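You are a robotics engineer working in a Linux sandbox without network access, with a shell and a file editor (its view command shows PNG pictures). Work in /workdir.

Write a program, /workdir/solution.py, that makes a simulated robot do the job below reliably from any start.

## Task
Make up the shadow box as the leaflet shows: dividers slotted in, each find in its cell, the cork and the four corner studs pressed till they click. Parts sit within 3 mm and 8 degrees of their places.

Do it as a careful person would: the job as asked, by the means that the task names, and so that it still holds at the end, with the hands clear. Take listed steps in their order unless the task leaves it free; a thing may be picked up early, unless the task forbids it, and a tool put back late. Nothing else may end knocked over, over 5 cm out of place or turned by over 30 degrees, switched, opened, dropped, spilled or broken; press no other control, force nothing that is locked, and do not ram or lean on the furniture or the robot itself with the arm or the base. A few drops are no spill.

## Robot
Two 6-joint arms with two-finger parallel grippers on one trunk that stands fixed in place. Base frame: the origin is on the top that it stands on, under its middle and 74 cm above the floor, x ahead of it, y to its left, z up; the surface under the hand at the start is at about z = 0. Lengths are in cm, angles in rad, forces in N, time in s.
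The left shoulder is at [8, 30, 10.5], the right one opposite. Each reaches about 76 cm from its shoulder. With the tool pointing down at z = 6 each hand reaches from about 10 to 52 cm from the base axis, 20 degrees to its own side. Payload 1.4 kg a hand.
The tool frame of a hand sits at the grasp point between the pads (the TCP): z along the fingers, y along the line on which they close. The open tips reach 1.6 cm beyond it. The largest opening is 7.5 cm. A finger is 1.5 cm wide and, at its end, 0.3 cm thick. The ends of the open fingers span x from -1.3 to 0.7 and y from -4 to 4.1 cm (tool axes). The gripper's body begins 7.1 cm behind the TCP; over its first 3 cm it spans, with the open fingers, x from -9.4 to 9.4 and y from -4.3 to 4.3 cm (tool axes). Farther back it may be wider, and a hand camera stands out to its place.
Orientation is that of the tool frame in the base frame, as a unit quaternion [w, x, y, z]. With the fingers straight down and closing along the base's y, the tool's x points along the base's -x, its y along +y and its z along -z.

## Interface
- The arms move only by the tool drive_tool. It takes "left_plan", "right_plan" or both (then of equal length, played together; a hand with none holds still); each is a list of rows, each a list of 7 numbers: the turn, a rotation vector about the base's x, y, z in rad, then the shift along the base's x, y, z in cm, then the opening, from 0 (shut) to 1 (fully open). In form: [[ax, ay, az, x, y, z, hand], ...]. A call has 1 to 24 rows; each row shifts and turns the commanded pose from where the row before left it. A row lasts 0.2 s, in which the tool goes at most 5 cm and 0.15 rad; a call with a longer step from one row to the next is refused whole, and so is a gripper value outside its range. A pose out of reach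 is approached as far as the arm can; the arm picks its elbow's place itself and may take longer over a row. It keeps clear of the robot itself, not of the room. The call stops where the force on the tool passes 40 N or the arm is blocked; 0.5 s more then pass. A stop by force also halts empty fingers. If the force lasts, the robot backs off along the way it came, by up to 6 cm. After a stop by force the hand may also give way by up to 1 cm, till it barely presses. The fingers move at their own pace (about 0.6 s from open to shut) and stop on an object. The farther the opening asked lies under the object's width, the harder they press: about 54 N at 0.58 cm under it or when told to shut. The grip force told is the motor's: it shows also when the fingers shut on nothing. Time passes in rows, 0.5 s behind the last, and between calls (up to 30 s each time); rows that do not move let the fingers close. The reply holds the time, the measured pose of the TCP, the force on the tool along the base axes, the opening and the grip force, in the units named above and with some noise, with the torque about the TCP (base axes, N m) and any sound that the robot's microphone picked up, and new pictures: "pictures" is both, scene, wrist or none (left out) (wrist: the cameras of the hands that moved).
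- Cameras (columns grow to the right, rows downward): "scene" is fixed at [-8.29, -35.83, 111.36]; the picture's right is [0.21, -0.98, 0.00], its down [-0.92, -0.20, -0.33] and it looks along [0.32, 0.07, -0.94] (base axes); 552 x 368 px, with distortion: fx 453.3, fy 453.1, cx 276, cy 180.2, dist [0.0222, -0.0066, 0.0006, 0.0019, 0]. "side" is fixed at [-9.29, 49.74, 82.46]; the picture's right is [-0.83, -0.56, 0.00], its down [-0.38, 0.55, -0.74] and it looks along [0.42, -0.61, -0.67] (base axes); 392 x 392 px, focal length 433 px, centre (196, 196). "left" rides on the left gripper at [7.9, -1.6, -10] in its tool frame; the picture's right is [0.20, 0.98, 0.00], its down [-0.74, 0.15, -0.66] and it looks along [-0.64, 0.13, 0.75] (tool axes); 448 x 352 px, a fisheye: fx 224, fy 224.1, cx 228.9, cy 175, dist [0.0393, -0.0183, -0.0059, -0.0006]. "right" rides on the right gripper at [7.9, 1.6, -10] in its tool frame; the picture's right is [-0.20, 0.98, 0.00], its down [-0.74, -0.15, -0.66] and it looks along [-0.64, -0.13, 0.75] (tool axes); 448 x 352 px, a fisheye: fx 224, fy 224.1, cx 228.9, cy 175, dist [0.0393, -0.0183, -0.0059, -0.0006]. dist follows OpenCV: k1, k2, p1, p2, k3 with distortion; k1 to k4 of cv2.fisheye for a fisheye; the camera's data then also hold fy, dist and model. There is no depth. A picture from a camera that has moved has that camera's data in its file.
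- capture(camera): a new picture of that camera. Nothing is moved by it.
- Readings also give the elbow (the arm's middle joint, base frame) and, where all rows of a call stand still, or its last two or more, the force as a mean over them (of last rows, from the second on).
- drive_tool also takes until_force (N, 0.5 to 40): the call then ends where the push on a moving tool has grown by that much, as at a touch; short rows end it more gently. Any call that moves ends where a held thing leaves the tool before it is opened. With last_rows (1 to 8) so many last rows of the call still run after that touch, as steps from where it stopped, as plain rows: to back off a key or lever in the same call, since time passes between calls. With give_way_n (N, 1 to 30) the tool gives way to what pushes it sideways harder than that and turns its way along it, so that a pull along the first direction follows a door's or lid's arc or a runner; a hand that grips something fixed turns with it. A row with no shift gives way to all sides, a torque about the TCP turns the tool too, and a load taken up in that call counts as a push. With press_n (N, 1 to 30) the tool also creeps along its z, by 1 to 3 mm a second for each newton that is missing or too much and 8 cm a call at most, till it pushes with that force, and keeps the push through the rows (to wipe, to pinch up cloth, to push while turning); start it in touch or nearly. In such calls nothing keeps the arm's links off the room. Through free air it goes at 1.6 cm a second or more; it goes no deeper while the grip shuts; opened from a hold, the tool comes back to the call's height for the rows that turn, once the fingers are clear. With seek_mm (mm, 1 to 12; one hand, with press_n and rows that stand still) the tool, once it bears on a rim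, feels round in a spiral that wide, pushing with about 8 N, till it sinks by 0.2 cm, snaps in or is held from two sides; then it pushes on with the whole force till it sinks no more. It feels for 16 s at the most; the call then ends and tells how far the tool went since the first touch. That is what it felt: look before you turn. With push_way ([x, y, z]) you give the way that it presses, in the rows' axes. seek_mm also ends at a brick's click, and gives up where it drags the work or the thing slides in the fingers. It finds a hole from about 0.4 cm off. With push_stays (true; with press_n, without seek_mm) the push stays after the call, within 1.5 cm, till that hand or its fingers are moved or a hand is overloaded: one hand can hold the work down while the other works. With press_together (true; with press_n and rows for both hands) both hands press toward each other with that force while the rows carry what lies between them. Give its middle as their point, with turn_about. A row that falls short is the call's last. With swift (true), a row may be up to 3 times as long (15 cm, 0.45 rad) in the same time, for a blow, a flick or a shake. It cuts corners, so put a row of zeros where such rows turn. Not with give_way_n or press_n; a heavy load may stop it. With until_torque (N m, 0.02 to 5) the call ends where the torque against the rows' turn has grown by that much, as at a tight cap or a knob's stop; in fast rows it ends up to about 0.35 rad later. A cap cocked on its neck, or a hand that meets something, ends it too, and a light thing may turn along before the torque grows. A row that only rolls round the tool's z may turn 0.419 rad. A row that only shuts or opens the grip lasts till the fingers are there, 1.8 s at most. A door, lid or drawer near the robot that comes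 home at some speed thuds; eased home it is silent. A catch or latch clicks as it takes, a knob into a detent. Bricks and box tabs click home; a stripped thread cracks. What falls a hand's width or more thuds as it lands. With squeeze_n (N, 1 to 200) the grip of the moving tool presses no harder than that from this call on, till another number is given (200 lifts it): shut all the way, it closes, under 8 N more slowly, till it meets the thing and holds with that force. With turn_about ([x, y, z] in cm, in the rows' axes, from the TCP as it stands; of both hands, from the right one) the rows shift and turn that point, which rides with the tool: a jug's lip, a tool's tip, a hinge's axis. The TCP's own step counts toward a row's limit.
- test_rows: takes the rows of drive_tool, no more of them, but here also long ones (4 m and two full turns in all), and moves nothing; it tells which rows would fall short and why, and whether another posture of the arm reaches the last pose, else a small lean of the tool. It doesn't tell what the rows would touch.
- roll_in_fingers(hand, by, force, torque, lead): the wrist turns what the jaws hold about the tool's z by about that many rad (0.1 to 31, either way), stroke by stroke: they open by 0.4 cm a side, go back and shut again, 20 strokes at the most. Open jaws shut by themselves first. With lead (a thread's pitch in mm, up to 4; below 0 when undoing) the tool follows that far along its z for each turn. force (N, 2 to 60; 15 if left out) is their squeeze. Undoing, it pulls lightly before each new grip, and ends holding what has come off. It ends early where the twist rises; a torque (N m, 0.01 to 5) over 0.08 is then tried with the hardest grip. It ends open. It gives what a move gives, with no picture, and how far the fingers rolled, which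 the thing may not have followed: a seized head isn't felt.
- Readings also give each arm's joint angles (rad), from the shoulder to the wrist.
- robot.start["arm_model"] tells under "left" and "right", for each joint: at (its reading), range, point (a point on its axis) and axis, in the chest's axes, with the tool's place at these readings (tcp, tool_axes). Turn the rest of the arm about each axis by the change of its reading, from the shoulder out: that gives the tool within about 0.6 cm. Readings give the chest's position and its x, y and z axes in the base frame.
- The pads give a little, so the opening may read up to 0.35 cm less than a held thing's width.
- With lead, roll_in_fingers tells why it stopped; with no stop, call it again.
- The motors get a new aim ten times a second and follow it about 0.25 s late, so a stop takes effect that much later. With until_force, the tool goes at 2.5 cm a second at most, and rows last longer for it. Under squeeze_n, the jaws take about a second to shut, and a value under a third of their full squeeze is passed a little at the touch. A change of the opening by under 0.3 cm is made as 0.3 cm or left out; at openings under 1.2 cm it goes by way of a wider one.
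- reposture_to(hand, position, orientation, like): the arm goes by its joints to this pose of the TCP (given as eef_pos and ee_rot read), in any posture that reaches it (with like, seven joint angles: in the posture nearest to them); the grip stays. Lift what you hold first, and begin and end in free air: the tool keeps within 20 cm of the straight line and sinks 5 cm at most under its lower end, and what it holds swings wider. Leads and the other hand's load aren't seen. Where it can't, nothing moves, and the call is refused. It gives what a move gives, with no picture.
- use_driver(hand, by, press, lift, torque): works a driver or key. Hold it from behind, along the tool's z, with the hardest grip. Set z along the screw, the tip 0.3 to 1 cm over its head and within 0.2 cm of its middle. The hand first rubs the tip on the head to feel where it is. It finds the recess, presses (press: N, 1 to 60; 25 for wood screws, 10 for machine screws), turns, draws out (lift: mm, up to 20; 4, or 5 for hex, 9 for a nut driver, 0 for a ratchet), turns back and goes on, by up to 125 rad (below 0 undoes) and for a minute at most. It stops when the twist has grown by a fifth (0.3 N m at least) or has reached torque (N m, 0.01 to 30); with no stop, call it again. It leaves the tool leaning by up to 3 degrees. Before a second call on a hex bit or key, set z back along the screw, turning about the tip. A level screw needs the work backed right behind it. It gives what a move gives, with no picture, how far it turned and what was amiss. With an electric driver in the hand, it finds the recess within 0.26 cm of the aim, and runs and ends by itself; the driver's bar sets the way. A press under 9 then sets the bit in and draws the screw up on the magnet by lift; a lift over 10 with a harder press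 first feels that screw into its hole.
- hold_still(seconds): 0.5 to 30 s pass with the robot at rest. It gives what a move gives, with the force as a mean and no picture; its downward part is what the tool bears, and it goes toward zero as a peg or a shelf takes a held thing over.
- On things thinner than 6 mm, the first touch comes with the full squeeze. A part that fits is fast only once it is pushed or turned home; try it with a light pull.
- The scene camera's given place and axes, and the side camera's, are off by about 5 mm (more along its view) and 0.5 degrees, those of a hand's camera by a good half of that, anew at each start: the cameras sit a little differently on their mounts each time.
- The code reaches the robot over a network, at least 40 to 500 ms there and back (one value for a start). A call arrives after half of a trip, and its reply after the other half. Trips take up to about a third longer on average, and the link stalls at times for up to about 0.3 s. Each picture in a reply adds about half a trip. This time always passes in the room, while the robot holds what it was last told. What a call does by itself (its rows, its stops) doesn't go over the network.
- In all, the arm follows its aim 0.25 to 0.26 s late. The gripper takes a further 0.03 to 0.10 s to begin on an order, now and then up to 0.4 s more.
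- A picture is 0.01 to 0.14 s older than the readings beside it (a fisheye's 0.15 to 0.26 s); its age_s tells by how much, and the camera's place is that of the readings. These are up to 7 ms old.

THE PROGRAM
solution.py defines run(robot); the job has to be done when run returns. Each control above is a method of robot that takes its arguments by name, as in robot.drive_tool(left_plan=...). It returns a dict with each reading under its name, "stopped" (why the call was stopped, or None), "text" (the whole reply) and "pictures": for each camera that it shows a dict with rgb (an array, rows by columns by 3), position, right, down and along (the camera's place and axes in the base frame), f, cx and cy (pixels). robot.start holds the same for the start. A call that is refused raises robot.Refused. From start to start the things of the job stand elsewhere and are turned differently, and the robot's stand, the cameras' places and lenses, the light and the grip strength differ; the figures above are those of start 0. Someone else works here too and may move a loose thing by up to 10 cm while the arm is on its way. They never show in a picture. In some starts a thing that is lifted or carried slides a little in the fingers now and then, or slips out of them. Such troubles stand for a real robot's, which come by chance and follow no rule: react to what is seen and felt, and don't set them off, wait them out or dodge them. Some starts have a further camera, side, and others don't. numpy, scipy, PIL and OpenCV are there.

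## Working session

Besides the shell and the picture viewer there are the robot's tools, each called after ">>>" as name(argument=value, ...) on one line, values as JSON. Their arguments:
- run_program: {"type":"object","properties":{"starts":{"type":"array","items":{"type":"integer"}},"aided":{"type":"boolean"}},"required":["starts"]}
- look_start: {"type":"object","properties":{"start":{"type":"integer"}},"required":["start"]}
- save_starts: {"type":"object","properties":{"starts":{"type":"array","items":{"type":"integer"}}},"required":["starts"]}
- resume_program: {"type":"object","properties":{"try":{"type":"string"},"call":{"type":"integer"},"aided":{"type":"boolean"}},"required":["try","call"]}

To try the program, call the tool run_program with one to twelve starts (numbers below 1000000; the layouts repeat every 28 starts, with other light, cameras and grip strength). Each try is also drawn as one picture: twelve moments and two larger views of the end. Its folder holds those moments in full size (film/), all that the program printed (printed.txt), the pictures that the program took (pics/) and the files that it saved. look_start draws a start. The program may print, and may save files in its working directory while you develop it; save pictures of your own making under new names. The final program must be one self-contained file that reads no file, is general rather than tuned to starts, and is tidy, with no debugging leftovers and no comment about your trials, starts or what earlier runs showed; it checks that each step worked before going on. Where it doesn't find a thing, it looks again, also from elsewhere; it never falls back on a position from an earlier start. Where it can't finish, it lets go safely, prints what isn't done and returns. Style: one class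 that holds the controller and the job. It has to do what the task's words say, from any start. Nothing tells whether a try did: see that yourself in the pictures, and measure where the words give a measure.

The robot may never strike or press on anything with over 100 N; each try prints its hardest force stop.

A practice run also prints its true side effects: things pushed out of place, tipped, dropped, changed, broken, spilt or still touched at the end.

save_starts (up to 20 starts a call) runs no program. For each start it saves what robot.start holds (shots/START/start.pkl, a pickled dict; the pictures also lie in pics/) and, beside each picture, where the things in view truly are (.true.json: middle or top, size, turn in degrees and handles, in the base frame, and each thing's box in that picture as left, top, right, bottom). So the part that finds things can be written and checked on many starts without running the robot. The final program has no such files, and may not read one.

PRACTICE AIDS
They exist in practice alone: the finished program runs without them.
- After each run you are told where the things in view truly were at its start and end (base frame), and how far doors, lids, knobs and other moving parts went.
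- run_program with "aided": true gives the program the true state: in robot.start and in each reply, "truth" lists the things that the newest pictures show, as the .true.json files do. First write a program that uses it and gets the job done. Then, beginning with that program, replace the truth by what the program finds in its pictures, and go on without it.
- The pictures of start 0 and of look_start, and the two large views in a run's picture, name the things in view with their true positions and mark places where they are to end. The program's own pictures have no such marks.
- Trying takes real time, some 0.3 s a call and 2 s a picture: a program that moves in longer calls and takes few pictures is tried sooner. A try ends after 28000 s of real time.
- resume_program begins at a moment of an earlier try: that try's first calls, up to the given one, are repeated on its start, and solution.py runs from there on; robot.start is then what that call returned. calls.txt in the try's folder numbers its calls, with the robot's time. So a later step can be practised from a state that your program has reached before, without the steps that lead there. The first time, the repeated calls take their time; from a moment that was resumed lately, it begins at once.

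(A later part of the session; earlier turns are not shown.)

```bash
cd /workdir; cat src/m_job.py
```

```text
# ------------------------------------------------------------------------------------ the controller

# The calibration state: per arm ten joint errors and the camera's [shift, turn] on its mount; then the box.
ERRORS = {"left": slice(0, 10), "right": slice(16, 26)}
MOUNT = {"left": slice(10, 16), "right": slice(26, 32)}
BOX_STATE = slice(32, 36)  # x, y, yaw, z
STATE_SPREAD = np.array(([0.03] * 6 + [0.015] * 4 + [0.2, 0.2, 0.45] + [0.005] * 3) * 2 + [1.5, 1.5, 0.06, 0.05])
ARM_NOISE = np.array([0.05] * 3 + [0.003] * 3)  # what the arm's model leaves unexplained, at the tool
CLEAR_HEIGHT = 5.2  # above everything that lies on the table
PARKED_HEIGHT = 40  # the least height of a parked tool
CARRY_HEIGHT = 5.9  # of a carried part's bottom
TAPS = [(0, 0), (0, 0), (0.07, 0), (-0.07, 0), (0, 0.07), (0, -0.07), (0.14, 0), (-0.14, 0), (0.09, 0.09), (-0.09, -0.09),
        (0.09, -0.09), (-0.09, 0.09)]  # where to try a seat, along the fingers' width and across it
UNREACHABLE = 100  # the cost of a stance that can't be taken
GLIMPSED, FOUND = 0.3, 0.5  # the least ratings of a part seen from afar and from near by


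def cheapest(plans):
    return min(filter(None, plans), key=lambda plan: plan.cost, default=None)


class ShadowBoxJob:
    """Controls the two arms and does the job."""

    def __init__(self, robot):
        self.robot, self.reply = robot, robot.start
        self.aim = {hand: self.reading(hand) for hand in HANDS}
        self.grip = {hand: min(FULL_OPENING, self.reply[hand + "_opening"]) for hand in HANDS}
        self.state, self.covariance = np.zeros(len(STATE_SPREAD)), np.diag(STATE_SPREAD ** 2)
        self.lag = {hand: np.zeros(6) for hand in HANDS}  # how far the joints come to rest short of their aim
        self.held = None  # the part in the fingers, its hand and its pose in the tool's axes
        self.lenses = {hand: lens_of(self.reply["pictures"][hand]) for hand in HANDS}
        self.views = []  # the latest pictures of all the table
        self.parts = [Record(kind=kind, pose=None, seat=None, confirmed=False) for kind in KINDS for _ in kind.goals]
        self.shunned = []  # (hand, joint angles, price) of stances that didn't work
        self.stances = {}  # those worked out for the plan in the making
        self.mirages = []  # (kind, spot) where a part seemed to be and wasn't
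        self.leaflet = self.table = self.rack = None

    # ---- where things are

    def reading(self, hand):
        return pose_from_reading(self.reply[hand + "_eef_pos"], self.reply[hand + "_ee_rot"])

    def angles(self, hand):
        """The joint angles by the motors, worked out from the finer reading of the tool's pose."""
        q = joints_for(hand, self.reading(hand))
        return np.delete(self.reply[hand + "_joint angles"], 2) if q is None else q

    def links(self, hand, q=None, state=None):
        q, state = self.angles(hand) if q is None else q, self.state if state is None else state
        return forward(hand, q + joint_errors(state[ERRORS[hand]], q))

    def tool(self, hand, q=None, state=None):
        """The true pose of the tool."""
        return self.links(hand, q, state)[3]

    def mount(self, hand, state=None):
        """The camera's pose in the tool's axes."""
        return nudged(CAMERA[hand], (self.state if state is None else state)[MOUNT[hand]])

    def camera(self, hand, q=None, state=None):
        return self.tool(hand, q, state) @ self.mount(hand, state)

    def box(self, state=None):
        return flat_pose(*(self.state if state is None else state)[BOX_STATE])

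    def angles_for(self, hand, T):
        """The motor angles that truly bring the tool to this pose, or None."""
        q = joints_for(hand, T)
        if q is None:
            return None
        errors = self.state[ERRORS[hand]]
        return q - joint_errors(errors, q - joint_errors(errors, q))

    def place_of(self, part):
        """Where a part stands, loose or in the box; None while it is held or not found."""
        return part.pose if part.seat is None else self.box() @ part.seat

    def in_box(self, where):
        return (abs(offset(self.box(), where)[:2]) < (BOX_LENGTH, BOX_WIDTH)).all()

    def obstacles(self, but=None):
        """The models and poses of what lies on the table."""
        found = [(BOX, self.box()), (RACK, self.rack), (FEET, np.eye(4))]
        found += [(part.kind.solid, self.place_of(part)) for part in self.parts if part is not but]
        return [(solid, where) for solid, where in found if where is not None]

    def gap_to_things(self, points, but=None):
        """Each point's distance from the nearest thing on the table, up to a few cm."""
        gaps = np.full(len(points), 6.0)
        for solid, where in self.obstacles(but):
            local = apply(inverse(where), points)
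            if norm(local, axis=1).min() < solid.reach + 6:
                gaps = np.minimum(gaps, distance_to(solid, local))
        return gaps

    def clearance(self, hand, q, other_q=None, loaded=True):
        """The arm's least distance from the leaflet, the table's edge, the rest of the robot and things below."""
        links = self.links(hand, q)
        arm = link_spheres(links)
        spheres = np.vstack([arm, finger_spheres(links)])
        low = arm[arm[:, 2] - arm[:, 3] < CLEAR_HEIGHT]
        gaps = [body_gaps(links) + 2 * (np.arange(len(FIXED_SPHERES) + 5) >= len(FIXED_SPHERES))]
        if loaded and self.held and self.held.hand == hand:
            load = apply(links[3] @ self.held.pose, np.c_[np.linspace(-1, 1, 7) * self.held.part.kind.radius, np.zeros((7, 2))])
            spheres = np.vstack([spheres, np.c_[load + (0, 0, 1), np.ones(7)]])
            low = np.vstack([low, np.c_[load, np.full(7, 0.6)][load[:, 2] < CLEAR_HEIGHT]])
            gaps.append(sphere_gaps(spheres[-7:], FIXED_SPHERES))
        centres, radii = spheres[:, :3], spheres[:, 3]
        gaps += [leaflet_gap(apply(inverse(self.leaflet), centres)) - radii - 1,
                 (self.table[:, 2] - centres[:, :2] @ self.table[:, :2].T).min(1) - radii,
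                 sphere_gaps(spheres, link_spheres(self.links(OTHER[hand], other_q))) - 1]
        if len(low):
            gaps.append(np.minimum(low[:, 2], self.gap_to_things(low[:, :3])) - low[:, 3])
        return min(gap.min() for gap in gaps)

    # ---- moving

    def rows_through(self, hand, poses, step=4.9, turn_step=0.148):
        """The rows that lead from the hand's aim through these poses of its readings."""
        rows, last = [], self.aim[hand]
        for T in poses:
            turn, shift = turn_of(T @ inverse(last)), T[:3, 3] - last[:3, 3]
            count = int(max(norm(turn) / turn_step, norm(shift) / step)) + 1
            rows += [[*(turn / count).tolist(), *(shift / count).tolist(), self.grip[hand] / FULL_OPENING]] * count
            last = T
        return rows

    def drive(self, hand, poses=(), grip=None, still=0, step=4.9, picture=False, **options):
        """Command the tool through these poses of its readings, at most step a row. Tells whether all rows ran."""
        self.grip[hand] = self.grip[hand] if grip is None else float(np.clip(grip, 0, FULL_OPENING))
        rows = self.rows_through(hand, poses, step)
        rows += [[0.0] * 6 + [self.grip[hand] / FULL_OPENING]] * max(still, not rows)
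        while rows:
            batch, rows = rows[:24], rows[24:]
            shown = {"pictures": "wrist"} if picture and not rows else {}
            self.reply = self.robot.drive_tool(**{hand + "_plan": batch}, **shown, **options)
            if self.reply["stopped"] or "out of reach" in self.reply["text"]:
                self.aim[hand] = self.reading(hand)
                return False
        self.aim[hand] = poses[-1] if len(poses) else self.aim[hand]
        return True

    def in_reach(self, hand, path):
        """Whether the robot would take the arm through these joint angles."""
        some = [path[i] for i in np.unique(np.linspace(0, len(path) - 1, 24).round().astype(int))]
        rows = self.rows_through(hand, [forward(hand, q)[3] for q in some], np.inf, np.inf)
        return "fall short" not in self.robot.test_rows(**{hand + "_plan": rows})["text"]

    def leg(self, hand, start, goal):
        """Joint angles, one set a row, that lead from start to goal with the tool's height changing evenly."""
        ends = [forward(hand, q)[3] for q in (start, goal)]
        probes = [forward(hand, start + (goal - start) * share)[3] for share in np.linspace(0, 1, 7)]
        steps = np.array([offset(a, b) for a, b in zip(probes, probes[1:])])
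        count = int(6 * max(norm(steps[:, :3], axis=1).max() / 4, norm(steps[:, 3:], axis=1).max() / 0.14)) + 1
        shares = np.clip((np.arange(count + 1) + 0.5) / count, 0, 1)
        path = []
        for share in shares[:-1]:
            q = start + (goal - start) * share
            T = forward(hand, q)[3]
            dip = ends[0][2, 3] + (ends[1][2, 3] - ends[0][2, 3]) * share - T[2, 3]
            lifted = joints_for(hand, raised(T, dip)) if dip > 0 and T[2, 3] < 16 else q
            path.append(lifted if joint_margin(lifted) > 0.01 else q)
        return path + [goal]

    def route(self, hand, start, goal, onward):
        """A clear path between two sets of joint angles, drawn in toward the shoulder where need be, or None."""
        def drawn_in(q, roll):
            return np.array([q[0], -0.12, 1.85, 1.41, np.pi / 2, roll])

        needed = min(0.0, self.clearance(hand, start), self.clearance(hand, goal)) - 0.3
        middle = (start + goal) / 2
        for stops in ([], [drawn_in(middle, middle[5])], [drawn_in(start, start[5])], [drawn_in(goal, goal[5])],
                      [drawn_in(start, start[5]), drawn_in(goal, goal[5])],
                      [np.r_[start[0], 0.1, 1.6, 1.2, np.pi / 2, start[5]], np.r_[goal[0], 0.1, 1.6, 1.2, np.pi / 2, goal[5]]]):
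            corners = [start, *stops, goal]
            path = [q for a, b in zip(corners, corners[1:]) for q in self.leg(hand, a, b)]
            if all(self.clearance(hand, q) > needed for q in path) and self.in_reach(hand, [*path, *onward]):
                return path
        return None

    def travel(self, hand, goal, onward=(), grip=None, **options):
        """Take the arm through free air to these joint angles, if it can go on to those onward. Tells whether it got there."""
        if grip is not None and grip < self.grip[hand] - 0.3:
            self.drive(hand, grip=grip)
        path = self.route(hand, self.angles(hand), goal, onward)
        return path is not None and self.drive(hand, [forward(hand, q)[3] for q in path], grip, **options)

    def park(self, hand):
        """Fold the arm up out of the other's way."""
        if self.reading(hand)[2, 3] > PARKED_HEIGHT:
            return True
        return any(self.clearance(hand, q) > 0 and self.travel(hand, q)
                   for q in (PARKED + [azimuth, 0, 0, 0, 0, 0] for azimuth in (-0.3, 0, 0.4, -0.8)))

    def glide(self, hand, T, push=0.0, **options):
        """Move straight to a true pose of the tool, allowing for the joints' lag, and aim beyond it to push down there."""
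        q = self.angles_for(hand, T)
        if q is None:
            return False
        _, slope = linearised(lambda angles: apply(self.tool(hand, angles), (0, 0, TIP))[2:], q)
        return self.drive(hand, [forward(hand, q + self.lag[hand] - push * slope[0] / JOINT_STIFFNESS)[3]], **options)

    def settle(self, hand, T, tolerance, lever=0.0, upright=0.6, run_up=0.8):
        """Bring the tool to a true pose within tolerance, also at lever from it; a miss in height counts by upright.

        The joints' friction leaves them short by an amount that depends on their way, so each try comes down
        on the pose in the same way, with every joint moving, and corrects the aim by what the last one missed.
        """
        goal, above = self.angles_for(hand, T), self.angles_for(hand, raised(T, run_up))
        if goal is None or above is None:
            return False
        way = np.where(above - goal < -0.003, -1, 1) * np.maximum(abs(above - goal), 0.014)
        for attempt in range(5):
            aim = goal + self.lag[hand]
            if not self.drive(hand, [forward(hand, aim + way * share)[3] for share in (1, 1, 0.45, 0)], still=2):
                if self.reply["stopped"]:
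                    return False
                self.drive(hand, [forward(hand, aim)[3]], still=2)
                return norm(offset(T, self.tool(hand))[:3]) < 0.5 + tolerance
            self.lag[hand] = np.clip(self.lag[hand] + (goal - self.angles(hand)) * (0.7 if attempt > 1 else 1), -0.04, 0.04)
            here = self.tool(hand)
            if norm([*(here[:3, 3] - T[:3, 3]) * (1, 1, upright), lever * turn_of(here @ inverse(T))[2]]) < tolerance * (1 + attempt / 4):
                break
        return True

    # ---- looking

    def view_of(self, name, picture):
        """A picture with what is needed to measure in it."""
        hand = name if name in HANDS else None
        view = Record(hand=hand, image=picture["rgb"].astype(np.float32), lens=lens_of(picture), gripper=None)
        view.tones = colours(view.image)
        if hand:
            view.q = self.angles(hand)
            view.camera = self.camera(hand)
            view.gripper = inverse(self.mount(hand)), self.reply[hand + "_opening"]
        else:
            view.camera = pose_from_axes(picture["position"], [picture[axis] for axis in ("right", "down", "along")])
        arms = [link_spheres(self.links(side))[~HAND_SPHERES | (side != hand)] for side in HANDS]
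        view.clear = clear_pixels(view.lens, view.camera, np.vstack([FIXED_SPHERES, *arms]), view.gripper)
        return view

    def look(self, name):
        """A new picture, or the one that came with the last move."""
        pictures = self.reply.get("pictures") or {}
        picture = pictures.pop(name, None) or self.robot.capture(camera=name)["pictures"][name]
        return self.view_of(name, picture)

    def look_from(self, hand, q, grip=None, onward=()):
        return self.look(hand) if self.travel(hand, q, onward, grip=grip, still=2, picture=True) else None

    def viewpoints(self, hand, heights):
        """Joint angles all round the arm from which its camera looks down on the table."""
        found = []
        side = -1 if hand == "left" else 1
        for azimuth in np.arange(-90, 106, 15) * DEG * side:
            for radius in (22, 29, 36, 42):
                place = SHOULDER[hand][:2] + radius * np.array([np.cos(azimuth), np.sin(azimuth)])
                for yaw, lean in ((0, 0), (-50, -10), (50, -10), (-95, -20), (95, -20)):
                    options = (self.angles_for(hand, tool_pose((*place, z), azimuth + yaw * DEG, lean * DEG)) for z in heights)
                    q = next((q for q in options if joint_margin(q) > 0.07), None)
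                    if q is not None and self.clearance(hand, q) > 2 and guard_gap(q, FULL_OPENING) > 1:
                        found.append(q)
        return found

    def shows(self, camera, view, points):
        """How well a camera at this pose, masked like the view, shows each point: 0 (not) to 1 (near, from above)."""
        local = apply(inverse(camera), points)
        distance = norm(local, axis=1)
        visible = sample(view.clear, project(view.lens, local)[None])[0] > 200
        return visible * np.clip((camera[2, 3] / distance - 0.5) * 4, 0, 1) * np.clip((55 - distance) / 15, 0, 1)

    def blank_view(self, hand, opening=FULL_OPENING):
        """The lens of a hand's camera and what the gripper leaves of its picture."""
        lens = self.lenses[hand]
        return Record(lens=lens, clear=clear_pixels(lens, np.eye(4), np.empty((0, 4)), (inverse(self.mount(hand)), opening)))

    def sweep(self, centre=None):
        """Picture all the table that the arms reach, or the part of it round a place. Returns the views."""
        spots = GRID[::3, ::3].reshape(-1, 2)
        spots = np.c_[spots, np.zeros(len(spots))]
        nearest = np.min([norm(spots[:, :2] - SHOULDER[hand][:2], axis=1) for hand in HANDS], 0)
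        behind = apply(inverse(self.leaflet), spots)
        spots = spots[(nearest > 8) & (nearest < 64) & (spots[:, 0] > -4) & (behind[:, 0] < np.where(abs(behind[:, 1]) < 21, 0, 14))
                      & ((self.table[:, 2] - spots[:, :2] @ self.table[:, :2].T).min(1) > 5)]
        if centre is not None:
            spots = spots[norm(spots[:, :2] - centre[:2, 3], axis=1) < 14]
        options = []
        for hand in HANDS:
            blank = self.blank_view(hand)
            options += [(hand, q, self.shows(self.camera(hand, q), blank, spots)) for q in self.viewpoints(hand, (14.5, 13, 11))]
        wanted, chosen = np.ones(len(spots)), []
        while options and len(chosen) < 14:
            best = max(options, key=lambda option: option[2] @ wanted)
            if best[2] @ wanted < min(10, len(spots) / 20):
                break
            chosen.append(best)
            wanted *= 1 - 0.9 * best[2]
        lower_first = sorted(HANDS, key=lambda hand: self.reading(hand)[2, 3] > PARKED_HEIGHT)
        return [view for hand in lower_first for view in self.tour(hand, [q for side, q, _ in chosen if side == hand])]

    def tour(self, hand, stops):
        """Pictures from each of these joint angles, the nearest first."""
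        views, stops = [], list(stops)
        if stops:
            self.park(OTHER[hand])
        while stops:
            stops.sort(key=lambda q: norm(q - self.angles(hand)))
            views.append(self.look_from(hand, stops.pop(0), FULL_OPENING))
        return [view for view in views if view]

    # ---- calibration

    def learn(self, clues):
        self.state, self.covariance = estimate(self.state, self.covariance, clues, self.state)

    def finger_clue(self, hand):
        """Where the camera sits on its mount, from the open fingers, which stand still in its pictures."""
        views = [view for view in self.views if view.hand == hand and view.gripper[1] > FULL_OPENING - 0.1]
        image = np.median([view.image for view in views], 0)
        steady = Record(image=image, lens=views[0].lens, clear=np.full(image.shape[:2], 255, np.uint8))
        found = fit(steady, OPEN_FINGERS, inverse(CAMERA[hand]), [0.3] * 3 + [0.005] * 3, (8, 6, 4, 3, 2, 1.5))
        trust = found.information * (found.share > 0.6)
        return lambda state: offset(found.pose, inverse(self.mount(hand, state))), trust

    def fit_box(self, view, others=(), flipped=False):
        """Fit the box in a hand's picture. The result also holds the clue that this gives on the state."""
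        def expected(state):
            return inverse(self.camera(view.hand, view.q, state)) @ self.box(state)

        guess = expected(self.state)
        _, J = linearised(lambda state: offset(guess, expected(state)), self.state)
        from_tool = inverse(self.tool(view.hand, view.q)) @ self.box()
        _, K = linearised(lambda step: offset(from_tool, nudged(np.eye(4), step) @ from_tool), np.zeros(6))
        noise = K @ np.diag(ARM_NOISE ** 2) @ K.T
        spread = J @ self.covariance @ J.T + noise
        doubt = np.sqrt(np.trace(spread[:3, :3]) + 100 * np.trace(spread[3:, 3:]))
        guess, fits = guess @ flat_pose(0, 0, np.pi * flipped), []
        draws = np.random.default_rng(0).multivariate_normal(np.zeros(6), spread, int(6 * np.sqrt(spread[2, 2]))) * 1.3
        for step in [np.zeros(6), *draws, *-draws]:
            starts = scan(view, BOX, nudged(guess, step), min(11, 2 * doubt), np.arange(-10, 11, 2.5) * DEG, 0.4) if doubt > 0.5 else []
            fits += [fit(view, BOX, guess, spread * 4, (8, 8, 6, 6, 5, 4, 3, 2, 1.5), start, others)
                     for start in starts[:2 if fits else 1 + round(doubt)] or [guess]]
            found = max(fits, key=lambda each: each.count * each.share)
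            if found.share > 0.55 or doubt < 1.5:
                break
        trust = np.linalg.inv(np.linalg.inv(found.information + 1e-3 * np.eye(6)) * 4 + noise)
        found.clue = lambda state: offset(found.pose, expected(state)), trust
        found.good = found.share > 0.55 and found.count > 70
        return found

    def box_views(self, hand, count):
        """Joint angles, unlike each other, from which the hand's camera sees much of the box."""
        points = apply(self.box(), CELL_POINTS)
        blank = self.blank_view(hand)
        options = [(self.shows(camera, blank, points).mean() * min(1.0, 26 / norm(camera[:3, 3] - points.mean(0))), q)
                   for q in self.viewpoints(hand, (9, 7.5)) for camera in [self.camera(hand, q)]]
        chosen = []
        while options and len(chosen) < count:
            chosen.append(max(options, key=lambda o: o[0] * min([1.5] + [norm(o[1] - q) for q in chosen]) ** 0.5)[1])
        return chosen

    def calibrate(self, close):
        """Work out each arm's errors and the box's pose from pictures of the fingers and of the box, close ones first.

        Tells whether the box stood still from the first close view to the last and both hands saw it well.
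        """
        box = find_box(close)
        mean, covariance = np.r_[np.zeros(BOX_STATE.start), box[:2, 3], yaw_of(box), 0], np.diag(STATE_SPREAD ** 2)
        fingers = [self.finger_clue(hand) for hand in HANDS]
        self.state, self.covariance = estimate(mean, covariance, fingers, mean)
        if sum(self.fit_box(view, flipped=True).count - self.fit_box(view).count for view in self.best_of_box(close)[:4]) > 0:
            mean[BOX_STATE][2] += np.pi
            self.state[BOX_STATE][2] += np.pi
        clues = {}
        for view in self.best_of_box(close) * 2 + self.best_of_box([view for view in self.views if view.hand]):
            found = None if id(view) in clues else self.fit_box(view)
            if found and found.good and (any(view is each for each in close) or surprise(found.clue, self.state) < 150):
                clues[id(view)] = found.clue
                self.state, self.covariance = estimate(mean, covariance, fingers + list(clues.values()), self.state)
        for view in self.views:
            if view.hand:
                view.camera = self.camera(view.hand, view.q)
        agreeing = [id(view) in clues and surprise(clues[id(view)], self.state) < 60 for view in close]
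        return agreeing[0] and agreeing[-1] and {view.hand for view, good in zip(close, agreeing) if good} == set(HANDS)

    def best_of_box(self, views):
        """The views that show a fair part of the box, the best first."""
        points = apply(self.box(), CELL_POINTS)
        rated = [(self.shows(view.camera, view, points).mean(), view) for view in views]
        return [view for share, view in sorted(rated, key=lambda pair: -pair[0]) if share > 0.2]

    def map_room(self):
        self.leaflet = find_leaflet(self.views)
        self.table = table_edge(self.views)

    def survey(self):
        """Find the leaflet, the table, the box and the parts, and calibrate both arms."""
        self.views = [self.look(name) for name in list(self.reply["pictures"])]
        self.map_room()
        box = find_box(self.views)
        self.state[BOX_STATE] = *box[:2, 3], yaw_of(box), 0
        self.views += self.sweep()
        box = find_box(self.views)
        self.state[BOX_STATE] = *box[:2, 3], yaw_of(box), 0
        for _ in range(3):
            right, left = (self.box_views(hand, 4) for hand in ("right", "left"))
            close = self.tour("right", right[:1]) + self.tour("right", right[1:]) + self.tour("left", left) + self.tour("right", right[:1])
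            self.views += close
            if self.calibrate(close):
                break
        self.map_room()
        self.views = [view for view in self.views if view.hand]
        self.rack = find_rack(self.views, self.open_table(GRID, 4))
        self.take_stock(self.views)
```

```bash
cd /workdir; cat src/p_pick.py src/n_find.py; cat tools/devjob.py; cat tools/show.py; cat tools/sol_full.py
```

```text
    # ---- picking up

    def hover(self, hand, stance, grip=None):
        """Go above a stance and take a picture; None where the arm doesn't get there."""
        self.park(OTHER[hand])
        view = self.look_from(hand, self.angles_for(hand, shifted(stance.low, stance.lift)), grip, stance.ends[:1])
        if view is None and (self.held is None or self.holding()):
            self.shun(hand, stance, UNREACHABLE)
        return view

    def shun(self, hand, stance, price):
        """Make a stance that didn't work, and those like it, dearer."""
        self.shunned.append((hand, stance.ends[0], price))

    def approach(self, parts):
        """Plan the next move for one of these parts and go above it. Returns the plan with a picture, or None."""
        for _ in range(10):
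            plan = self.plan_for(parts)
            if plan is None:
                break
            plan.view = self.hover(plan.hand, plan.pick, plan.pick.opening)
            if plan.view:
                return plan
        return None

    def sight(self, part, view):
        """Check in a near view that a part and its neighbours stand where they were seen. Tells whether the part does."""
        seen = False
        for each in self.parts:
            if each.pose is not None and norm(each.pose[:2, 3] - part.pose[:2, 3]) < (7 if each.kind.radius < 3 else 0.1):
                found = self.measure(each, view, each.pose, 2.0, np.pi if each.kind.radius < 3 else 0.08)
                twins = [other.pose for other in self.parts if other.kind is each.kind and other is not each and other.pose is not None]
                if found.rating > FOUND and all(norm(twin[:2, 3] - found.place[:2, 3]) > 1 for twin in twins):
                    each.pose = levelled(found.place, found.place[2, 3] if each.kind.racked else each.pose[2, 3])
                    seen |= each is part
        return seen

    def feel_table(self, hand, T):
        """Let the fingers or what they hold down on the table, expected at tool pose T. Returns how much higher it lies, or None."""
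        if not self.settle(hand, raised(T, 1.1), 0.3):
            return None
        for depth in (0.55, 1.0, 1.45):
            moved = self.glide(hand, raised(T, -depth), step=0.5, still=1, picture=True)
            height = self.tool(hand)[2, 3] - T[2, 3]
            if height + depth > 0.3 or not moved:
                return height if moved or height < 0.3 else None
        return None

    def rise(self, hand, lead=(0, 0), **options):
        """Go up, and aside by lead, till the fingers and what they hold are clear of what lies on the table."""
        T, height = shifted(self.tool(hand), (*lead, 0)), CARRY_HEIGHT
        lowest = (T @ self.held.pose)[2, 3] if self.held else apply(T, TIP_CORNERS)[:, 2].min()
        while lowest < height and joint_margin(self.angles_for(hand, raised(T, height - lowest))) < 0.01:
            T = shifted(T, np.r_[SHOULDER[hand][:2] - T[:2, 3], 0] * 0.01)
            height -= 0.05
        options = {"step": 1.6, **options}
        if lowest >= height or self.glide(hand, raised(T, height - lowest), **options):
            return True
        away = T[:2, 3] - min([(0, 0), *[SHOULDER[side][:2] for side in HANDS]], key=lambda foot: norm(T[:2, 3] - foot))
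        return not self.reply["stopped"] and self.glide(hand, shifted(T, (*away * 2.5 / norm(away), height - lowest)), **options)

    def pick_up(self, plan):
        """From above the plan's part, take it in the fingers and lift it. Tells whether it is held."""
        hand, part, kind, planned = plan.hand, plan.part, plan.part.kind, plan.part.pose
        if not self.sight(part, plan.view):
            self.shun(hand, plan.pick, 1)
            self.look_again(part, plan.view)
            return False
        where = part.pose = min((part.pose @ spin for spin in kind.spins), key=lambda T: abs(offset(planned, T)[5]))
        if self.gap_to_things(apply(where @ plan.grip, finger_cloud(plan.pick.opening)), part).min() < 0.1 - 0.1 * self.in_box(where) \
                or (abs(offset(planned, where)) > (1.5, 1.5, 1, 1, 1, 0.2)).any():
            return False
        where = self.straddle(plan, where)
        if where is not None and self.settle(hand, where @ plan.grip, 0.1, upright=1) and self.close_on(plan, where):
            part.pose = None
            self.rise(hand, plan.pick.lift[:2], step=0.9 if kind.racked else 1.6, still=1, picture=True)
            if self.holding():
                self.fit_held(self.look(hand))
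            return self.holding()
        self.shun(hand, plan.pick, 2)
        self.drive(hand, grip=plan.pick.opening)
        self.rise(hand, plan.pick.lift[:2])
        return False

    def straddle(self, plan, where):
        """Bring the open fingers down beside a part seen at this pose. Returns its pose as felt and seen there, or None."""
        hand, part, kind = plan.hand, plan.part, plan.part.kind
        by_touch = not kind.racked and not self.in_box(where)
        if by_touch:
            height = self.feel_table(hand, raised(where @ plan.grip, -kind.band[0]))
            if height is None:
                return None
            sight = plan.view.camera[:3, 3] - where[:3, 3]
            where = shifted(where, height * sight / sight[2])
        elif not self.settle(hand, raised(where @ plan.grip, 0.3), 0.15):
            return None
        found = self.measure(part, self.look(hand), where, 0.6 + 0.4 * by_touch, 0.05, 0.02 if by_touch else 0.1)
        if found.rating > GLIMPSED:
            where = levelled(found.place, (where if by_touch else found.place)[2, 3])
        between = abs(offset(self.tool(hand), where @ plan.grip)[1]) < (plan.pick.opening - plan.width) / 2 + 0.25
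        return where if between and (found.rating > GLIMPSED or by_touch) else None

    def close_on(self, plan, where):
        """Shut the fingers on a part at this pose. Tells whether they hold something of its width."""
        hand, kind = plan.hand, plan.part.kind
        self.drive(hand, grip=0, still=2, squeeze_n=200 if kind.pressed or kind.racked else 25)
        ideal = inverse(plan.grip)
        shift = (inverse(self.tool(hand)) @ where)[:3, 3] - ideal[:3, 3]
        self.held = Record(part=plan.part, hand=hand, width=plan.width, pose=shifted(ideal, shift * (1, 0, 1)), doubt=0.0)
        if not self.holding():
            self.held = None
        return self.held is not None

    def holding(self):
        width, opening = self.held.width, self.reply[self.held.hand + "_opening"]
        return max(0.1, width - 0.55) < opening < width + 0.3

    def lose(self):
        """Give up the part in the fingers, which has slipped out, and look for it below them."""
        hand, part = self.held.hand, self.held.part
        part.pose, self.held = levelled(self.tool(hand) @ self.held.pose), None
        self.rise(hand)
        self.drive(hand, grip=FULL_OPENING, still=2, squeeze_n=200, picture=True)
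        self.look_again(part, self.look(hand))

    def look_again(self, part, view):
        """Find a part that isn't where it was expected: in this view, then in new ones round that place."""
        expected = part.pose
        if self.search([part], [view], expected) < FOUND and not self.search([part], [view, *self.sweep(expected)], expected):
            self.mirages.append((part.kind, expected[:2, 3]))
            self.search([part], self.views)

    def look_everywhere(self):
        """Picture the table anew and look for all parts whose place isn't known."""
        self.views = self.sweep() or self.views
        self.take_stock(self.views)
    # ---- finding the parts

    def open_table(self, spots, margin):
        """Which spots (x, y) lie on the table, at least margin from its edge, the box, the leaflet and the robot."""
        points = np.c_[spots.reshape(-1, 2), np.zeros(spots.size // 2)]
        in_box = abs(apply(inverse(self.box()), points)[:, :2]) - (BOX_LENGTH, BOX_WIDTH)
        gaps = [norm(np.maximum(in_box, 0), axis=1) + np.minimum(in_box.max(1), 0), leaflet_gap(apply(inverse(self.leaflet), points)),
                *[distance - points[:, :2] @ (x, y) for x, y, distance in self.table], distance_to(FEET, points + (0, 0, 0.1))]
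        return (np.min(gaps, 0) > margin).reshape(spots.shape[:-1])

    def ground(self, kind, where):
        """The height of what a part stands on there: the rack's plate or the table."""
        on_rack = distance_to(RACK, apply(inverse(self.rack) @ levelled(where, 0.25), kind.face * (1, 1, 0)))
        return PLATE * (kind.racked and np.mean(on_rack < 0) > 0.25)

    def others_in(self, view, but=None):
        """The models that may hide something in a view, with their poses in the camera's axes."""
        return [(solid, inverse(view.camera) @ where) for solid, where in self.obstacles(but) if solid is not RACK and solid is not FEET]

    def measure(self, part, view, where, reach, turn, height_spread=0.15):
        """Fit a part that stands within reach of a pose, turned by up to turn. The rating goes from 0 to 1."""
        kind, expected = part.kind, inverse(view.camera) @ where
        others = [(solid, T) for solid, T in self.others_in(view, part)
                  if 1 < norm(T[:3, 3] - expected[:3, 3]) < solid.reach + kind.radius + 6]
        turn = min(turn, kind.period / 2)
        turns = np.linspace(-turn, turn, 2 * round(turn * kind.radius / 0.2) + 1)
        spread = [0.5, 0.5, height_spread, 0.008, 0.008, 0.1 if kind.period else 1e-4]
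        starts = scan(view, kind.solid, expected, reach, turns if len(turns) > 1 else [0], 0.15, others)[:3]
        if kind.racked and norm(expected[:3, 3]) < 23:
            starts += [start @ pose((x, 0, 0)) for start in starts[:1] for x in np.linspace(-0.75, 0.75, 10)]
        fits = [fit(view, kind.solid, start, spread, (2.5, 2, 2, 1.5), others=others) for start in starts]
        for found in fits:
            found.rating = found.share * looks_like(kind, view, found.pose)
            if not kind.racked and not self.in_box(where):
                found.rating *= stands_on_table(kind, view, found.pose, others)
            found.place = view.camera @ found.pose
        return max(fits, key=lambda found: found.rating, default=Record(rating=0.0, place=where))

    def sights_of(self, kind, where, views):
        """The views that show a part at this pose, the best first."""
        points = apply(where, np.c_[kind.around[::7], kind.around[::7, 0] * 0 + kind.height / 2])
        rated = [(self.shows(view.camera, view, points).mean() ** 2 / norm(view.camera[:3, 3] - where[:3, 3]), view) for view in views]
        return [view for merit, view in sorted(rated, key=lambda pair: -pair[0]) if merit > 0.003]

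    def rate_candidate(self, part, where, views):
        """The rating and the pose of a part near this pose, by the views that show it best."""
        kind = part.kind
        where = levelled(where, self.ground(kind, where))
        found = [self.measure(part, view, where, 1.2 + kind.radius / 8, np.pi if kind.radius < 3 else 0.05)
                 for view in self.sights_of(kind, where, views)[:3]]
        if not found:
            return 0.0, where
        best = max(found, key=lambda each: each.rating)
        agreeing = sum(each.rating for each in found if norm(each.place[:2, 3] - best.place[:2, 3]) < 1)
        return (best.rating + agreeing / len(found)) / 2 * (1.6 if kind.solid.drawn else 1), levelled(best.place, where[2, 3])

    def assign(self, parts, rated):
        """Put the parts at the best of the rated poses that are free. Returns the least of their ratings."""
        ratings = []
        for part in parts:
            part.pose = None
        for rating, where in sorted(rated, key=lambda pair: -pair[0]):
            body = apply(where, parts[0].kind.face * (1, 1, 0.5))
            if len(ratings) < len(parts) and rating > GLIMPSED and np.mean(self.gap_to_things(body) < 0.2) < 0.15:
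                parts[len(ratings)].pose = where
                ratings.append(rating)
        return ratings[-1] if len(ratings) == len(parts) else 0.0

    def search(self, parts, views, centre=None):
        """Look for these parts of one kind in the views, round a place or all over. Returns the least rating."""
        kind = parts[0].kind
        if centre is None:
            grid = np.stack(np.meshgrid(np.arange(-12, 76, 0.3), np.arange(-86, 86, 0.3), indexing="ij"), -1)
        else:
            steps = np.arange(-13 - kind.radius, 13 + kind.radius, 0.3)
            grid = np.stack(np.meshgrid(steps, steps, indexing="ij"), -1) + centre[:2, 3]
        allowed = self.open_table(grid, 0)
        for wrong_kind, spot in self.mirages:
            allowed &= (wrong_kind is not kind) | (norm(grid - spot, axis=2) > 1.5)
        tried, rated, least = [], [], 0.0
        for some in [views] + [views[i::4] for i in range(4) if len(views) > max(i, 1)]:
            for where in find_candidates(kind, some, grid, allowed, 2 * len(parts) + 3):
                if all(norm(where[:2, 3] - other[:2, 3]) > 1 for other in tried):
                    tried.append(where)
                    self.assign(parts, [])
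                    rated.append(self.rate_candidate(parts[0], where, views))
                    least = self.assign(parts, rated)
                    if least > 0.72 and len(tried) > 2 * len(parts) - 1:
                        return least
            if least > 0.62:
                break
        return least

    def take_stock(self, views):
        """Find every loose part whose place isn't known."""
        for kind in sorted(KINDS, key=lambda each: -each.radius):
            wanted = [part for part in self.parts if part.kind is kind and self.place_of(part) is None]
            if wanted:
                self.search(wanted, views)
# logging subclass for practice runs
from dev import *
def f(a,n=2): return '['+' '.join(f'%.{n}f'%x for x in np.ravel(a))+']'
class Dev(ShadowBoxJob):
    target=None
    def log(s,*a):
        with open('log.txt','a') as o: print(f"#{s.robot.n} t{s.reply['time']:.0f}",*a,file=o)
    def snap(s,name):
        d={k:v for k,v in s.__dict__.items() if k not in('robot','views','reply','lastbox','stances')}
        d['parts']=[Record(**{**vars(p),'kind':Record(name=p.kind.name)}) for p in s.parts]
        if s.held: d['held']=Record(**{**vars(s.held),'part':[i for i,p in enumerate(s.parts) if p is s.held.part][0]})
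        pickle.dump(d,open(f'snap_{s.robot.n}_{name}.pkl','wb'))
    def drive(s,hand,*a,**k):
        ok=super().drive(hand,*a,**k)
        extra=[l for l in s.reply['text'].split('\n') if not l.startswith(('left_','right_','chest','time','left joints','right joints','stops so far'))]
        if not ok or extra: s.log('drive',ok,s.reply['stopped'],extra)
        return ok
    def miss(s,hand):
        if not(s.held and s.target is not None and s.seen is not None): return ''
        T=s.tool(hand); P=T@s.held.pose; G=s.seen@s.target; d=flat_pose(0,0,-yaw_of(T))[:3,:3]@(P[:3,3]-G[:3,3])
        return 'miss '+f(d)+' %.0f'%(offset(G,P)[5]*1e3)
    def settle(s,hand,T,tol,*a,**k):
        n=s.robot.n; ok=super().settle(hand,T,tol,*a,**k); h=s.tool(hand)
        s.log(' settle',ok,'n',s.robot.n-n,'err',f(h[:3,3]-T[:3,3]),s.miss(hand)); return ok
    def glide(s,hand,T,push=0,**k):
        ok=super().glide(hand,T,push,**k); s.log(' glide',sys._getframe(1).f_code.co_name,push or '','err',f(s.tool(hand)[:3,3]-T[:3,3]),'F',f(s.reply[hand+'_force'],0),s.miss(hand)); return ok
    def calibrate(s,close):
        ok=super().calibrate(close); s.log('calibrate',ok,len(close),f(s.state[BOX_STATE])); return ok
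    def take_stock(s,views):
        super().take_stock(views); s.log('STOCK missing',[p.kind.name for p in s.parts if s.place_of(p) is None]); s.snap('stock')
    def plan_for(s,parts):
        p=super().plan_for(parts); s.snap('plan')
        s.log('PLAN',*( (p.part.kind.name,p.hand,'lean %.0f'%(np.arcsin(norm(p.grip[:2,2]))/DEG),'cost %.1f'%p.cost,'w%.1f/%.1f lead %.0f gap %.1f'%(p.width,p.pick.opening,norm(p.pick.lift[:2]),min(guard_gap(q,p.pick.opening) for q in p.pick.ends)),'from',f(p.part.pose[:2,3],0),'to',f(p.target[:2,3],0),'relay' if p.seat is None else '') if p else [None])); return p
    def measure(s,part,view,where,*a,**k):
        r=super().measure(part,view,where,*a,**k)
        if sys._getframe(1).f_code.co_name in('sight','pick_up'): s.log(' measure',part.kind.name,'%.2f'%r.rating,f(offset(where,r.place)[[0,1,2,5]]))
        return r
    def feel_table(s,hand,T):
        h=super().feel_table(hand,T); s.log(' table',h and round(h,2)); return h
    def close_on(s,plan,where):
        ok=super().close_on(plan,where); s.log(' close',ok,s.reply[plan.hand+'_opening'],s.reply[plan.hand+'_finger_force'],f(offset(inverse(plan.grip),s.held.pose)[:3]) if ok else ''); s.snap('close'); return ok
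    def fit_held(s,view):
        b=s.held.pose; ok=super().fit_held(view); r=s.held.last; s.log(' held merit %.2f n %d'%(r.merit,r.count),f(s.held.pose[:3,3]-b[:3,3]),f(offset(b,s.held.pose)[3:]*1e3,0),'SLID' if s.held.doubt else '',s.miss(view.hand))
        s.pic(view,'held',[(s.held.part.kind.solid,r.pose,())]); return ok
    def bear_on(s,e):
        super().bear_on(e); s.log(' BLOCKED excess %.2f'%e,s.miss(s.held.hand))
    def fit_box(s,view,others=(),**k):
        r=super().fit_box(view,others,**k)
        if sys._getframe(1).f_code.co_name=='fitted':
            o=offset(s.box(),s.camera(view.hand,view.q)@r.pose); s.log(' box share %.2f n %d'%(r.share,r.count),f(o[:3]),f(o[3:]*1e3,0)); s.lastbox=(BOX,r.pose,others)
        return r
    def sight_box(s,view):
        s.seen=super().sight_box(view); return s.seen
    def pic(s,view,name,items):
        with open('fits.pkl','ab') as o: pickle.dump((s.robot.n,name,view.hand,view.gripper,items+[getattr(s,'lastbox',None)]),o)
    def check_seat(s,part,view,box):
        kind, expected = part.kind, inverse(view.camera) @ box @ part.seat
        c=fit(view, kind.solid, expected, [0.2, 0.2, 0.05, 0.03, 0.03, 0.1 if kind.period else 1e-4], (4, 3, 2, 1.5), others=s.others_in(view, part)); m=offset(expected,c.pose)
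        ok=super().check_seat(part,view,box)
        s.log('SEATED' if ok else 'UNSEEN',part.kind.name,'rating %.2f share %.2f n %d'%(c.share*(.5+.5*looks_like(kind,view,c.pose)),c.share,c.count),f(m[:3]),f(m[3:]*1e3,0))
        s.pic(view,'seated',[(part.kind.solid,c.pose,())])
        return ok
    def inspect(s,parts,hand):
        if len(parts)>1: s.log('FINAL'); s.snap('final')
        super().inspect(parts,hand)
        for p in parts:
            if not p.confirmed: s.log('MISPLACED',p.kind.name,p.pose is not None and f(p.pose[:3,3]))
    def wiggle(s,r):
        super().wiggle(r); s.log(' WIGGLE',sys._getframe(1).f_code.co_name,s.miss(s.held.hand))
    def insert(s,seat,box):
        s.target=seat; ok=super().insert(seat,box); s.log('insert',ok,s.miss(s.held.hand)); s.target=None; return ok
    def pick_up(s,plan):
        ok=super().pick_up(plan); s.log('pick',ok); return ok
for _n in 'lose look_again look_everywhere set_down find_box_again deliver'.split():
    def _w(s,*a,_n=_n,**k):
        if _n!='deliver': s.log(_n.upper())
        r=getattr(ShadowBoxJob,_n)(s,*a,**k)
        if _n!='deliver' or not r: s.log(' ',_n,'->',r)
        return r
    setattr(Dev,_n,_w)
class Abort(Exception): pass
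_old=Dev.log
def _log(s,*a):
    _old(s,*a)
    if a and a[0] in ('LOSE','LOOK_EVERYWHERE','SET_DOWN','LOOK_AGAIN','FIND_BOX_AGAIN'):
        s.troubles=getattr(s,'troubles',0)+1
        if s.troubles>getattr(s,'patience',99): raise Abort()
    if a and str(a[0]).startswith('PLAN') and s.reply['time']>getattr(s,'limit',1e9): raise Abort()
Dev.log=_log
# show.py RUN out.png scale half n1 n2 ... : pictures of calls with the logged fits
from dev import *
def fits(run):
    try: return calls(f'/workdir/runs/{run}/fits.pkl')
    except FileNotFoundError: return []
def picture(C,n):
    while not C[n][2].get('pictures'): n-=1
    return list(C[n][2]['pictures'].items())[0]
def shown(run,ns,s,half,box=True,marks=True):
    C=calls(f'/workdir/runs/{run}/calls.pkl'); F=fits(run); out=[]
    for n in ns:
        name,p=picture(C,n); v=Record(image=p['rgb'].astype(np.float32),lens=lens_of(p)); v.clear=np.full(v.image.shape[:2],255,np.uint8)
        im=cv2.resize(bgr(v),None,fx=s,fy=s,interpolation=cv2.INTER_CUBIC); c=project(v.lens,inverse(CAMERA[name])[:3,3]+[0,0,0]) if name in HANDS else (200,180)
        c=project(v.lens,apply(inverse(CAMERA[name]),[0,0,1.8]))
        for m,nm,hand,gr,items in F:
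            if m==n and marks:
                v.clear=clear_pixels(v.lens,np.eye(4),np.empty((0,4)),gr)
                for it,col in zip(items,[(255,255,0),(0,255,255)]):
                    if it and (box or col[0]): draw(v,it[0],it[1],s,it[2],im,col,r=9)
                if nm=='seated': c=project(v.lens,items[0][1][:3,3])
        im=crop(im,c,s,half) if half else im[::-1,::-1].copy()
        cv2.putText(im,str(n),(3,14),0,.5,(255,255,255),1); out.append(im)
    return out
if __name__=='__main__':
    run,s,half,cols=sys.argv[1],float(sys.argv[2]),int(sys.argv[3]),int(sys.argv[4])
    ims=shown(run,[int(a) for a in sys.argv[5:]],s,half,box=not os.environ.get('NOBOX'),marks=not os.environ.get('BARE'))
    while len(ims)%cols: ims.append(ims[0]*0)
    cv2.imwrite('/workdir/v/a.png',np.vstack([np.hstack(ims[i:i+cols]) for i in range(0,len(ims),cols)]))
import sys; sys.path.insert(0,'/workdir/tools')
from devjob import *
import resource,traceback
def run(robot):
    job=Dev(Rec(robot)); job.patience=12; job.limit=2200; job.log(SOURCE)
    for stage in (job.make_up,job.wind_up):
        try: stage()
        except Abort: print('aborted'); job.patience=999
        except Exception as e: job.log('EXC',traceback.format_exc()); print('EXC',repr(e)[:100])
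    m=[p.kind.name for p in job.parts if p.seat is None]; print('missing',len(m),m[:1],'unseen',[p.kind.name for p in job.parts if p.seat is not None and not p.confirmed])
    u=resource.getrusage(resource.RUSAGE_SELF); job.log('cpu',u.ru_utime,'mem',u.ru_maxrss)
```

```bash
cd /workdir; grep -n "" runs/024_start57/log.txt | sed -n '1,400p' | awk -F'#' '{split($2,a," "); if (a[1]>=108 && a[1]<=175) print "#"$2}' | cut -c1-150 | head -90; cd tools; python show.py 024_start57 4 80 2 151 163
```

```text
#108 t228  close True 0.31 50.3 [-0.01 0.00 0.06]
#109 t230  glide rise  err [-0.04 0.13 -0.42] F [-0 -0 -1] 
#109 t230  held merit 0.72 n 44 [0.03 -0.01 -0.04] [0 14 -3]  
#109 t230 pick True
#111 t234  box share 0.89 n 585 [0.14 -0.06 0.10] [-1 -7 -3]
#111 t234  held merit 0.69 n 37 [-0.05 -0.00 -0.01] [-1 8 -2]  
#112 t237  settle True n 1 err [-0.00 0.18 -0.15] miss [0.02 -0.20 2.78] -2
#113 t237  box share 0.87 n 494 [-0.01 0.08 0.05] [-3 -6 2]
#113 t237  held merit 0.77 n 39 [-0.00 -0.01 -0.01] [1 4 -1]  miss [0.14 -0.12 2.80] -6
#116 t243  settle True n 3 err [-0.04 -0.02 -0.07] miss [0.03 0.02 2.71] -1
#117 t244  glide insert  err [0.02 0.01 0.13] F [0 -1 -0] miss [-0.03 0.00 1.87] -1
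#118 t246  glide work_in 3 err [0.02 0.07 -0.32] F [-1 1 0] miss [-0.01 -0.07 0.73] -1
#119 t247  glide work_in 3 err [-0.02 0.06 0.25] F [0 -1 4] miss [0.03 -0.04 0.18] -1
#120 t248  glide work_in 3 err [-0.06 0.06 0.44] F [1 -2 6] miss [0.07 -0.03 -0.01] -1
#120 t248 insert True miss [0.07 -0.03 -0.01] -1
#121 t249  glide ease  err [-0.05 -0.08 0.11] F [2 -3 1] 
#123 t253  glide rise  err [0.11 0.11 -0.14] F [-1 2 -1] 
#123 t253  box share 0.89 n 515 [-0.02 0.03 0.08] [-3 -4 2]
#123 t253 SEATED short divider rating 0.97 share 0.97 n 35 [-0.03 0.01 -0.00] [5 -5 -1]
#123 t253 PLAN short divider right lean 30 cost 2.9 w0.4/2.4 lead 0 gap 19.3 from [35 18] to [27 -16] 
#128 t264  measure short divider 0.51 [-0.04 0.13 -0.07 -0.01]
#130 t268  settle True n 2 err [-0.02 -0.12 -0.09] 
#133 t272  settle True n 2 err [-0.08 0.03 -0.00] 
#134 t274  close True 0.31 51.0 [-0.03 0.00 0.21]
#135 t276  glide rise  err [0.05 -0.14 -0.01] F [-2 -2 -1] 
#135 t276  held merit 0.81 n 39 [0.06 -0.02 -0.02] [0 5 5]  
#135 t276 pick True
#137 t280  box share 0.82 n 435 [0.18 0.03 0.05] [-9 5 -8]
#137 t280  held merit 0.68 n 32 [-0.03 0.01 0.00] [2 -6 3]  
#138 t282  settle True n 1 err [-0.00 -0.10 -0.10] miss [-0.01 0.09 2.84] -0
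#139 t282  box share 0.80 n 377 [0.07 -0.09 0.02] [-9 4 -2]
#139 t282  held merit 0.64 n 31 [-0.04 0.01 0.01] [2 -6 3]  miss [-0.12 0.05 2.87] 1
#143 t290  settle True n 4 err [0.02 -0.02 0.07] miss [-0.03 0.02 2.85] 1
#144 t291  glide insert  err [-0.02 0.02 0.45] F [-2 1 6] miss [0.02 -0.01 2.18] 3
#145 t292  glide work_in 3 err [0.06 0.03 0.46] F [-0 -0 8] miss [-0.06 -0.07 1.85] 7
#146 t297  WIGGLE work_in miss [-0.15 -0.09 1.47] 2
#147 t299  glide work_in 5 err [0.18 0.10 0.47] F [1 -1 9] miss [-0.19 -0.15 1.15] 6
#148 t304  WIGGLE work_in miss [-0.39 -0.07 1.12] -0
#149 t305  glide work_in 7 err [0.32 0.00 0.71] F [-1 -0 15] miss [-0.35 -0.07 1.08] 1
#150 t306  glide ease  err [0.15 -0.08 0.14] F [-1 1 2] miss [-0.52 -0.00 1.22] -1
#151 t306  box share 0.80 n 297 [0.03 -0.10 0.01] [-9 4 -1]
#151 t306  held merit 0.48 n 23 [-0.02 -0.00 0.02] [-1 3 6]  miss [-0.59 -0.01 1.23] 4
#155 t314  settle True n 4 err [-0.04 0.02 0.02] miss [0.05 -0.02 2.79] 2
#156 t316  glide insert  err [-0.00 -0.05 -0.04] F [0 -0 1] miss [0.00 0.05 1.68] -0
#157 t317  glide work_in 3 err [0.02 -0.05 0.38] F [-2 -0 8] miss [-0.03 0.03 1.28] 3
#158 t322  WIGGLE work_in miss [-0.12 0.04 1.23] 1
#159 t323  glide work_in 5 err [0.04 -0.05 0.73] F [-3 -1 14] miss [-0.07 0.01 1.18] 3
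#160 t328  WIGGLE work_in miss [-0.10 -0.02 1.17] 4
#161 t329  glide work_in 7 err [0.05 -0.06 0.63] F [-4 -0 15] miss [-0.07 0.02 1.02] 5
#162 t331  glide ease  err [0.28 -0.00 0.22] F [1 2 2] miss [-0.39 -0.01 1.28] 2
#163 t331  box share 0.81 n 303 [0.01 -0.05 0.01] [-5 2 -0]
#163 t331  held merit 0.57 n 28 [-0.16 -0.00 0.10] [-1 5 7]  miss [-0.56 -0.01 1.25] 9
#166 t337  settle True n 3 err [-0.01 0.01 0.03] miss [0.08 -0.01 2.82] 2
#167 t338  glide insert  err [0.03 -0.01 0.02] F [-1 0 1] miss [0.04 0.02 1.75] -0
#168 t340  glide work_in 3 err [-0.05 -0.11 0.36] F [-1 0 6] miss [0.11 0.10 1.31] 5
#169 t345  WIGGLE work_in miss [-0.30 0.01 1.24] -3
#170 t346  glide work_in 5 err [0.26 -0.03 0.74] F [-2 -0 12] miss [-0.23 -0.01 1.22] 0
#171 t351  WIGGLE work_in miss [-0.28 0.02 1.20] 2
#172 t352  glide work_in 7 err [0.26 -0.11 0.65] F [-3 -1 14] miss [-0.24 0.08 1.10] -0
#173 t354  glide ease  err [0.15 0.01 0.18] F [-1 2 3] miss [-0.41 0.05 1.30] -2
#174 t354  box share 0.81 n 294 [-0.02 -0.05 0.01] [-5 3 -1]
#174 t354  held merit 0.48 n 23 [-0.18 -0.00 0.12] [-1 6 8]  miss [-0.64 0.07 1.29] 7
```

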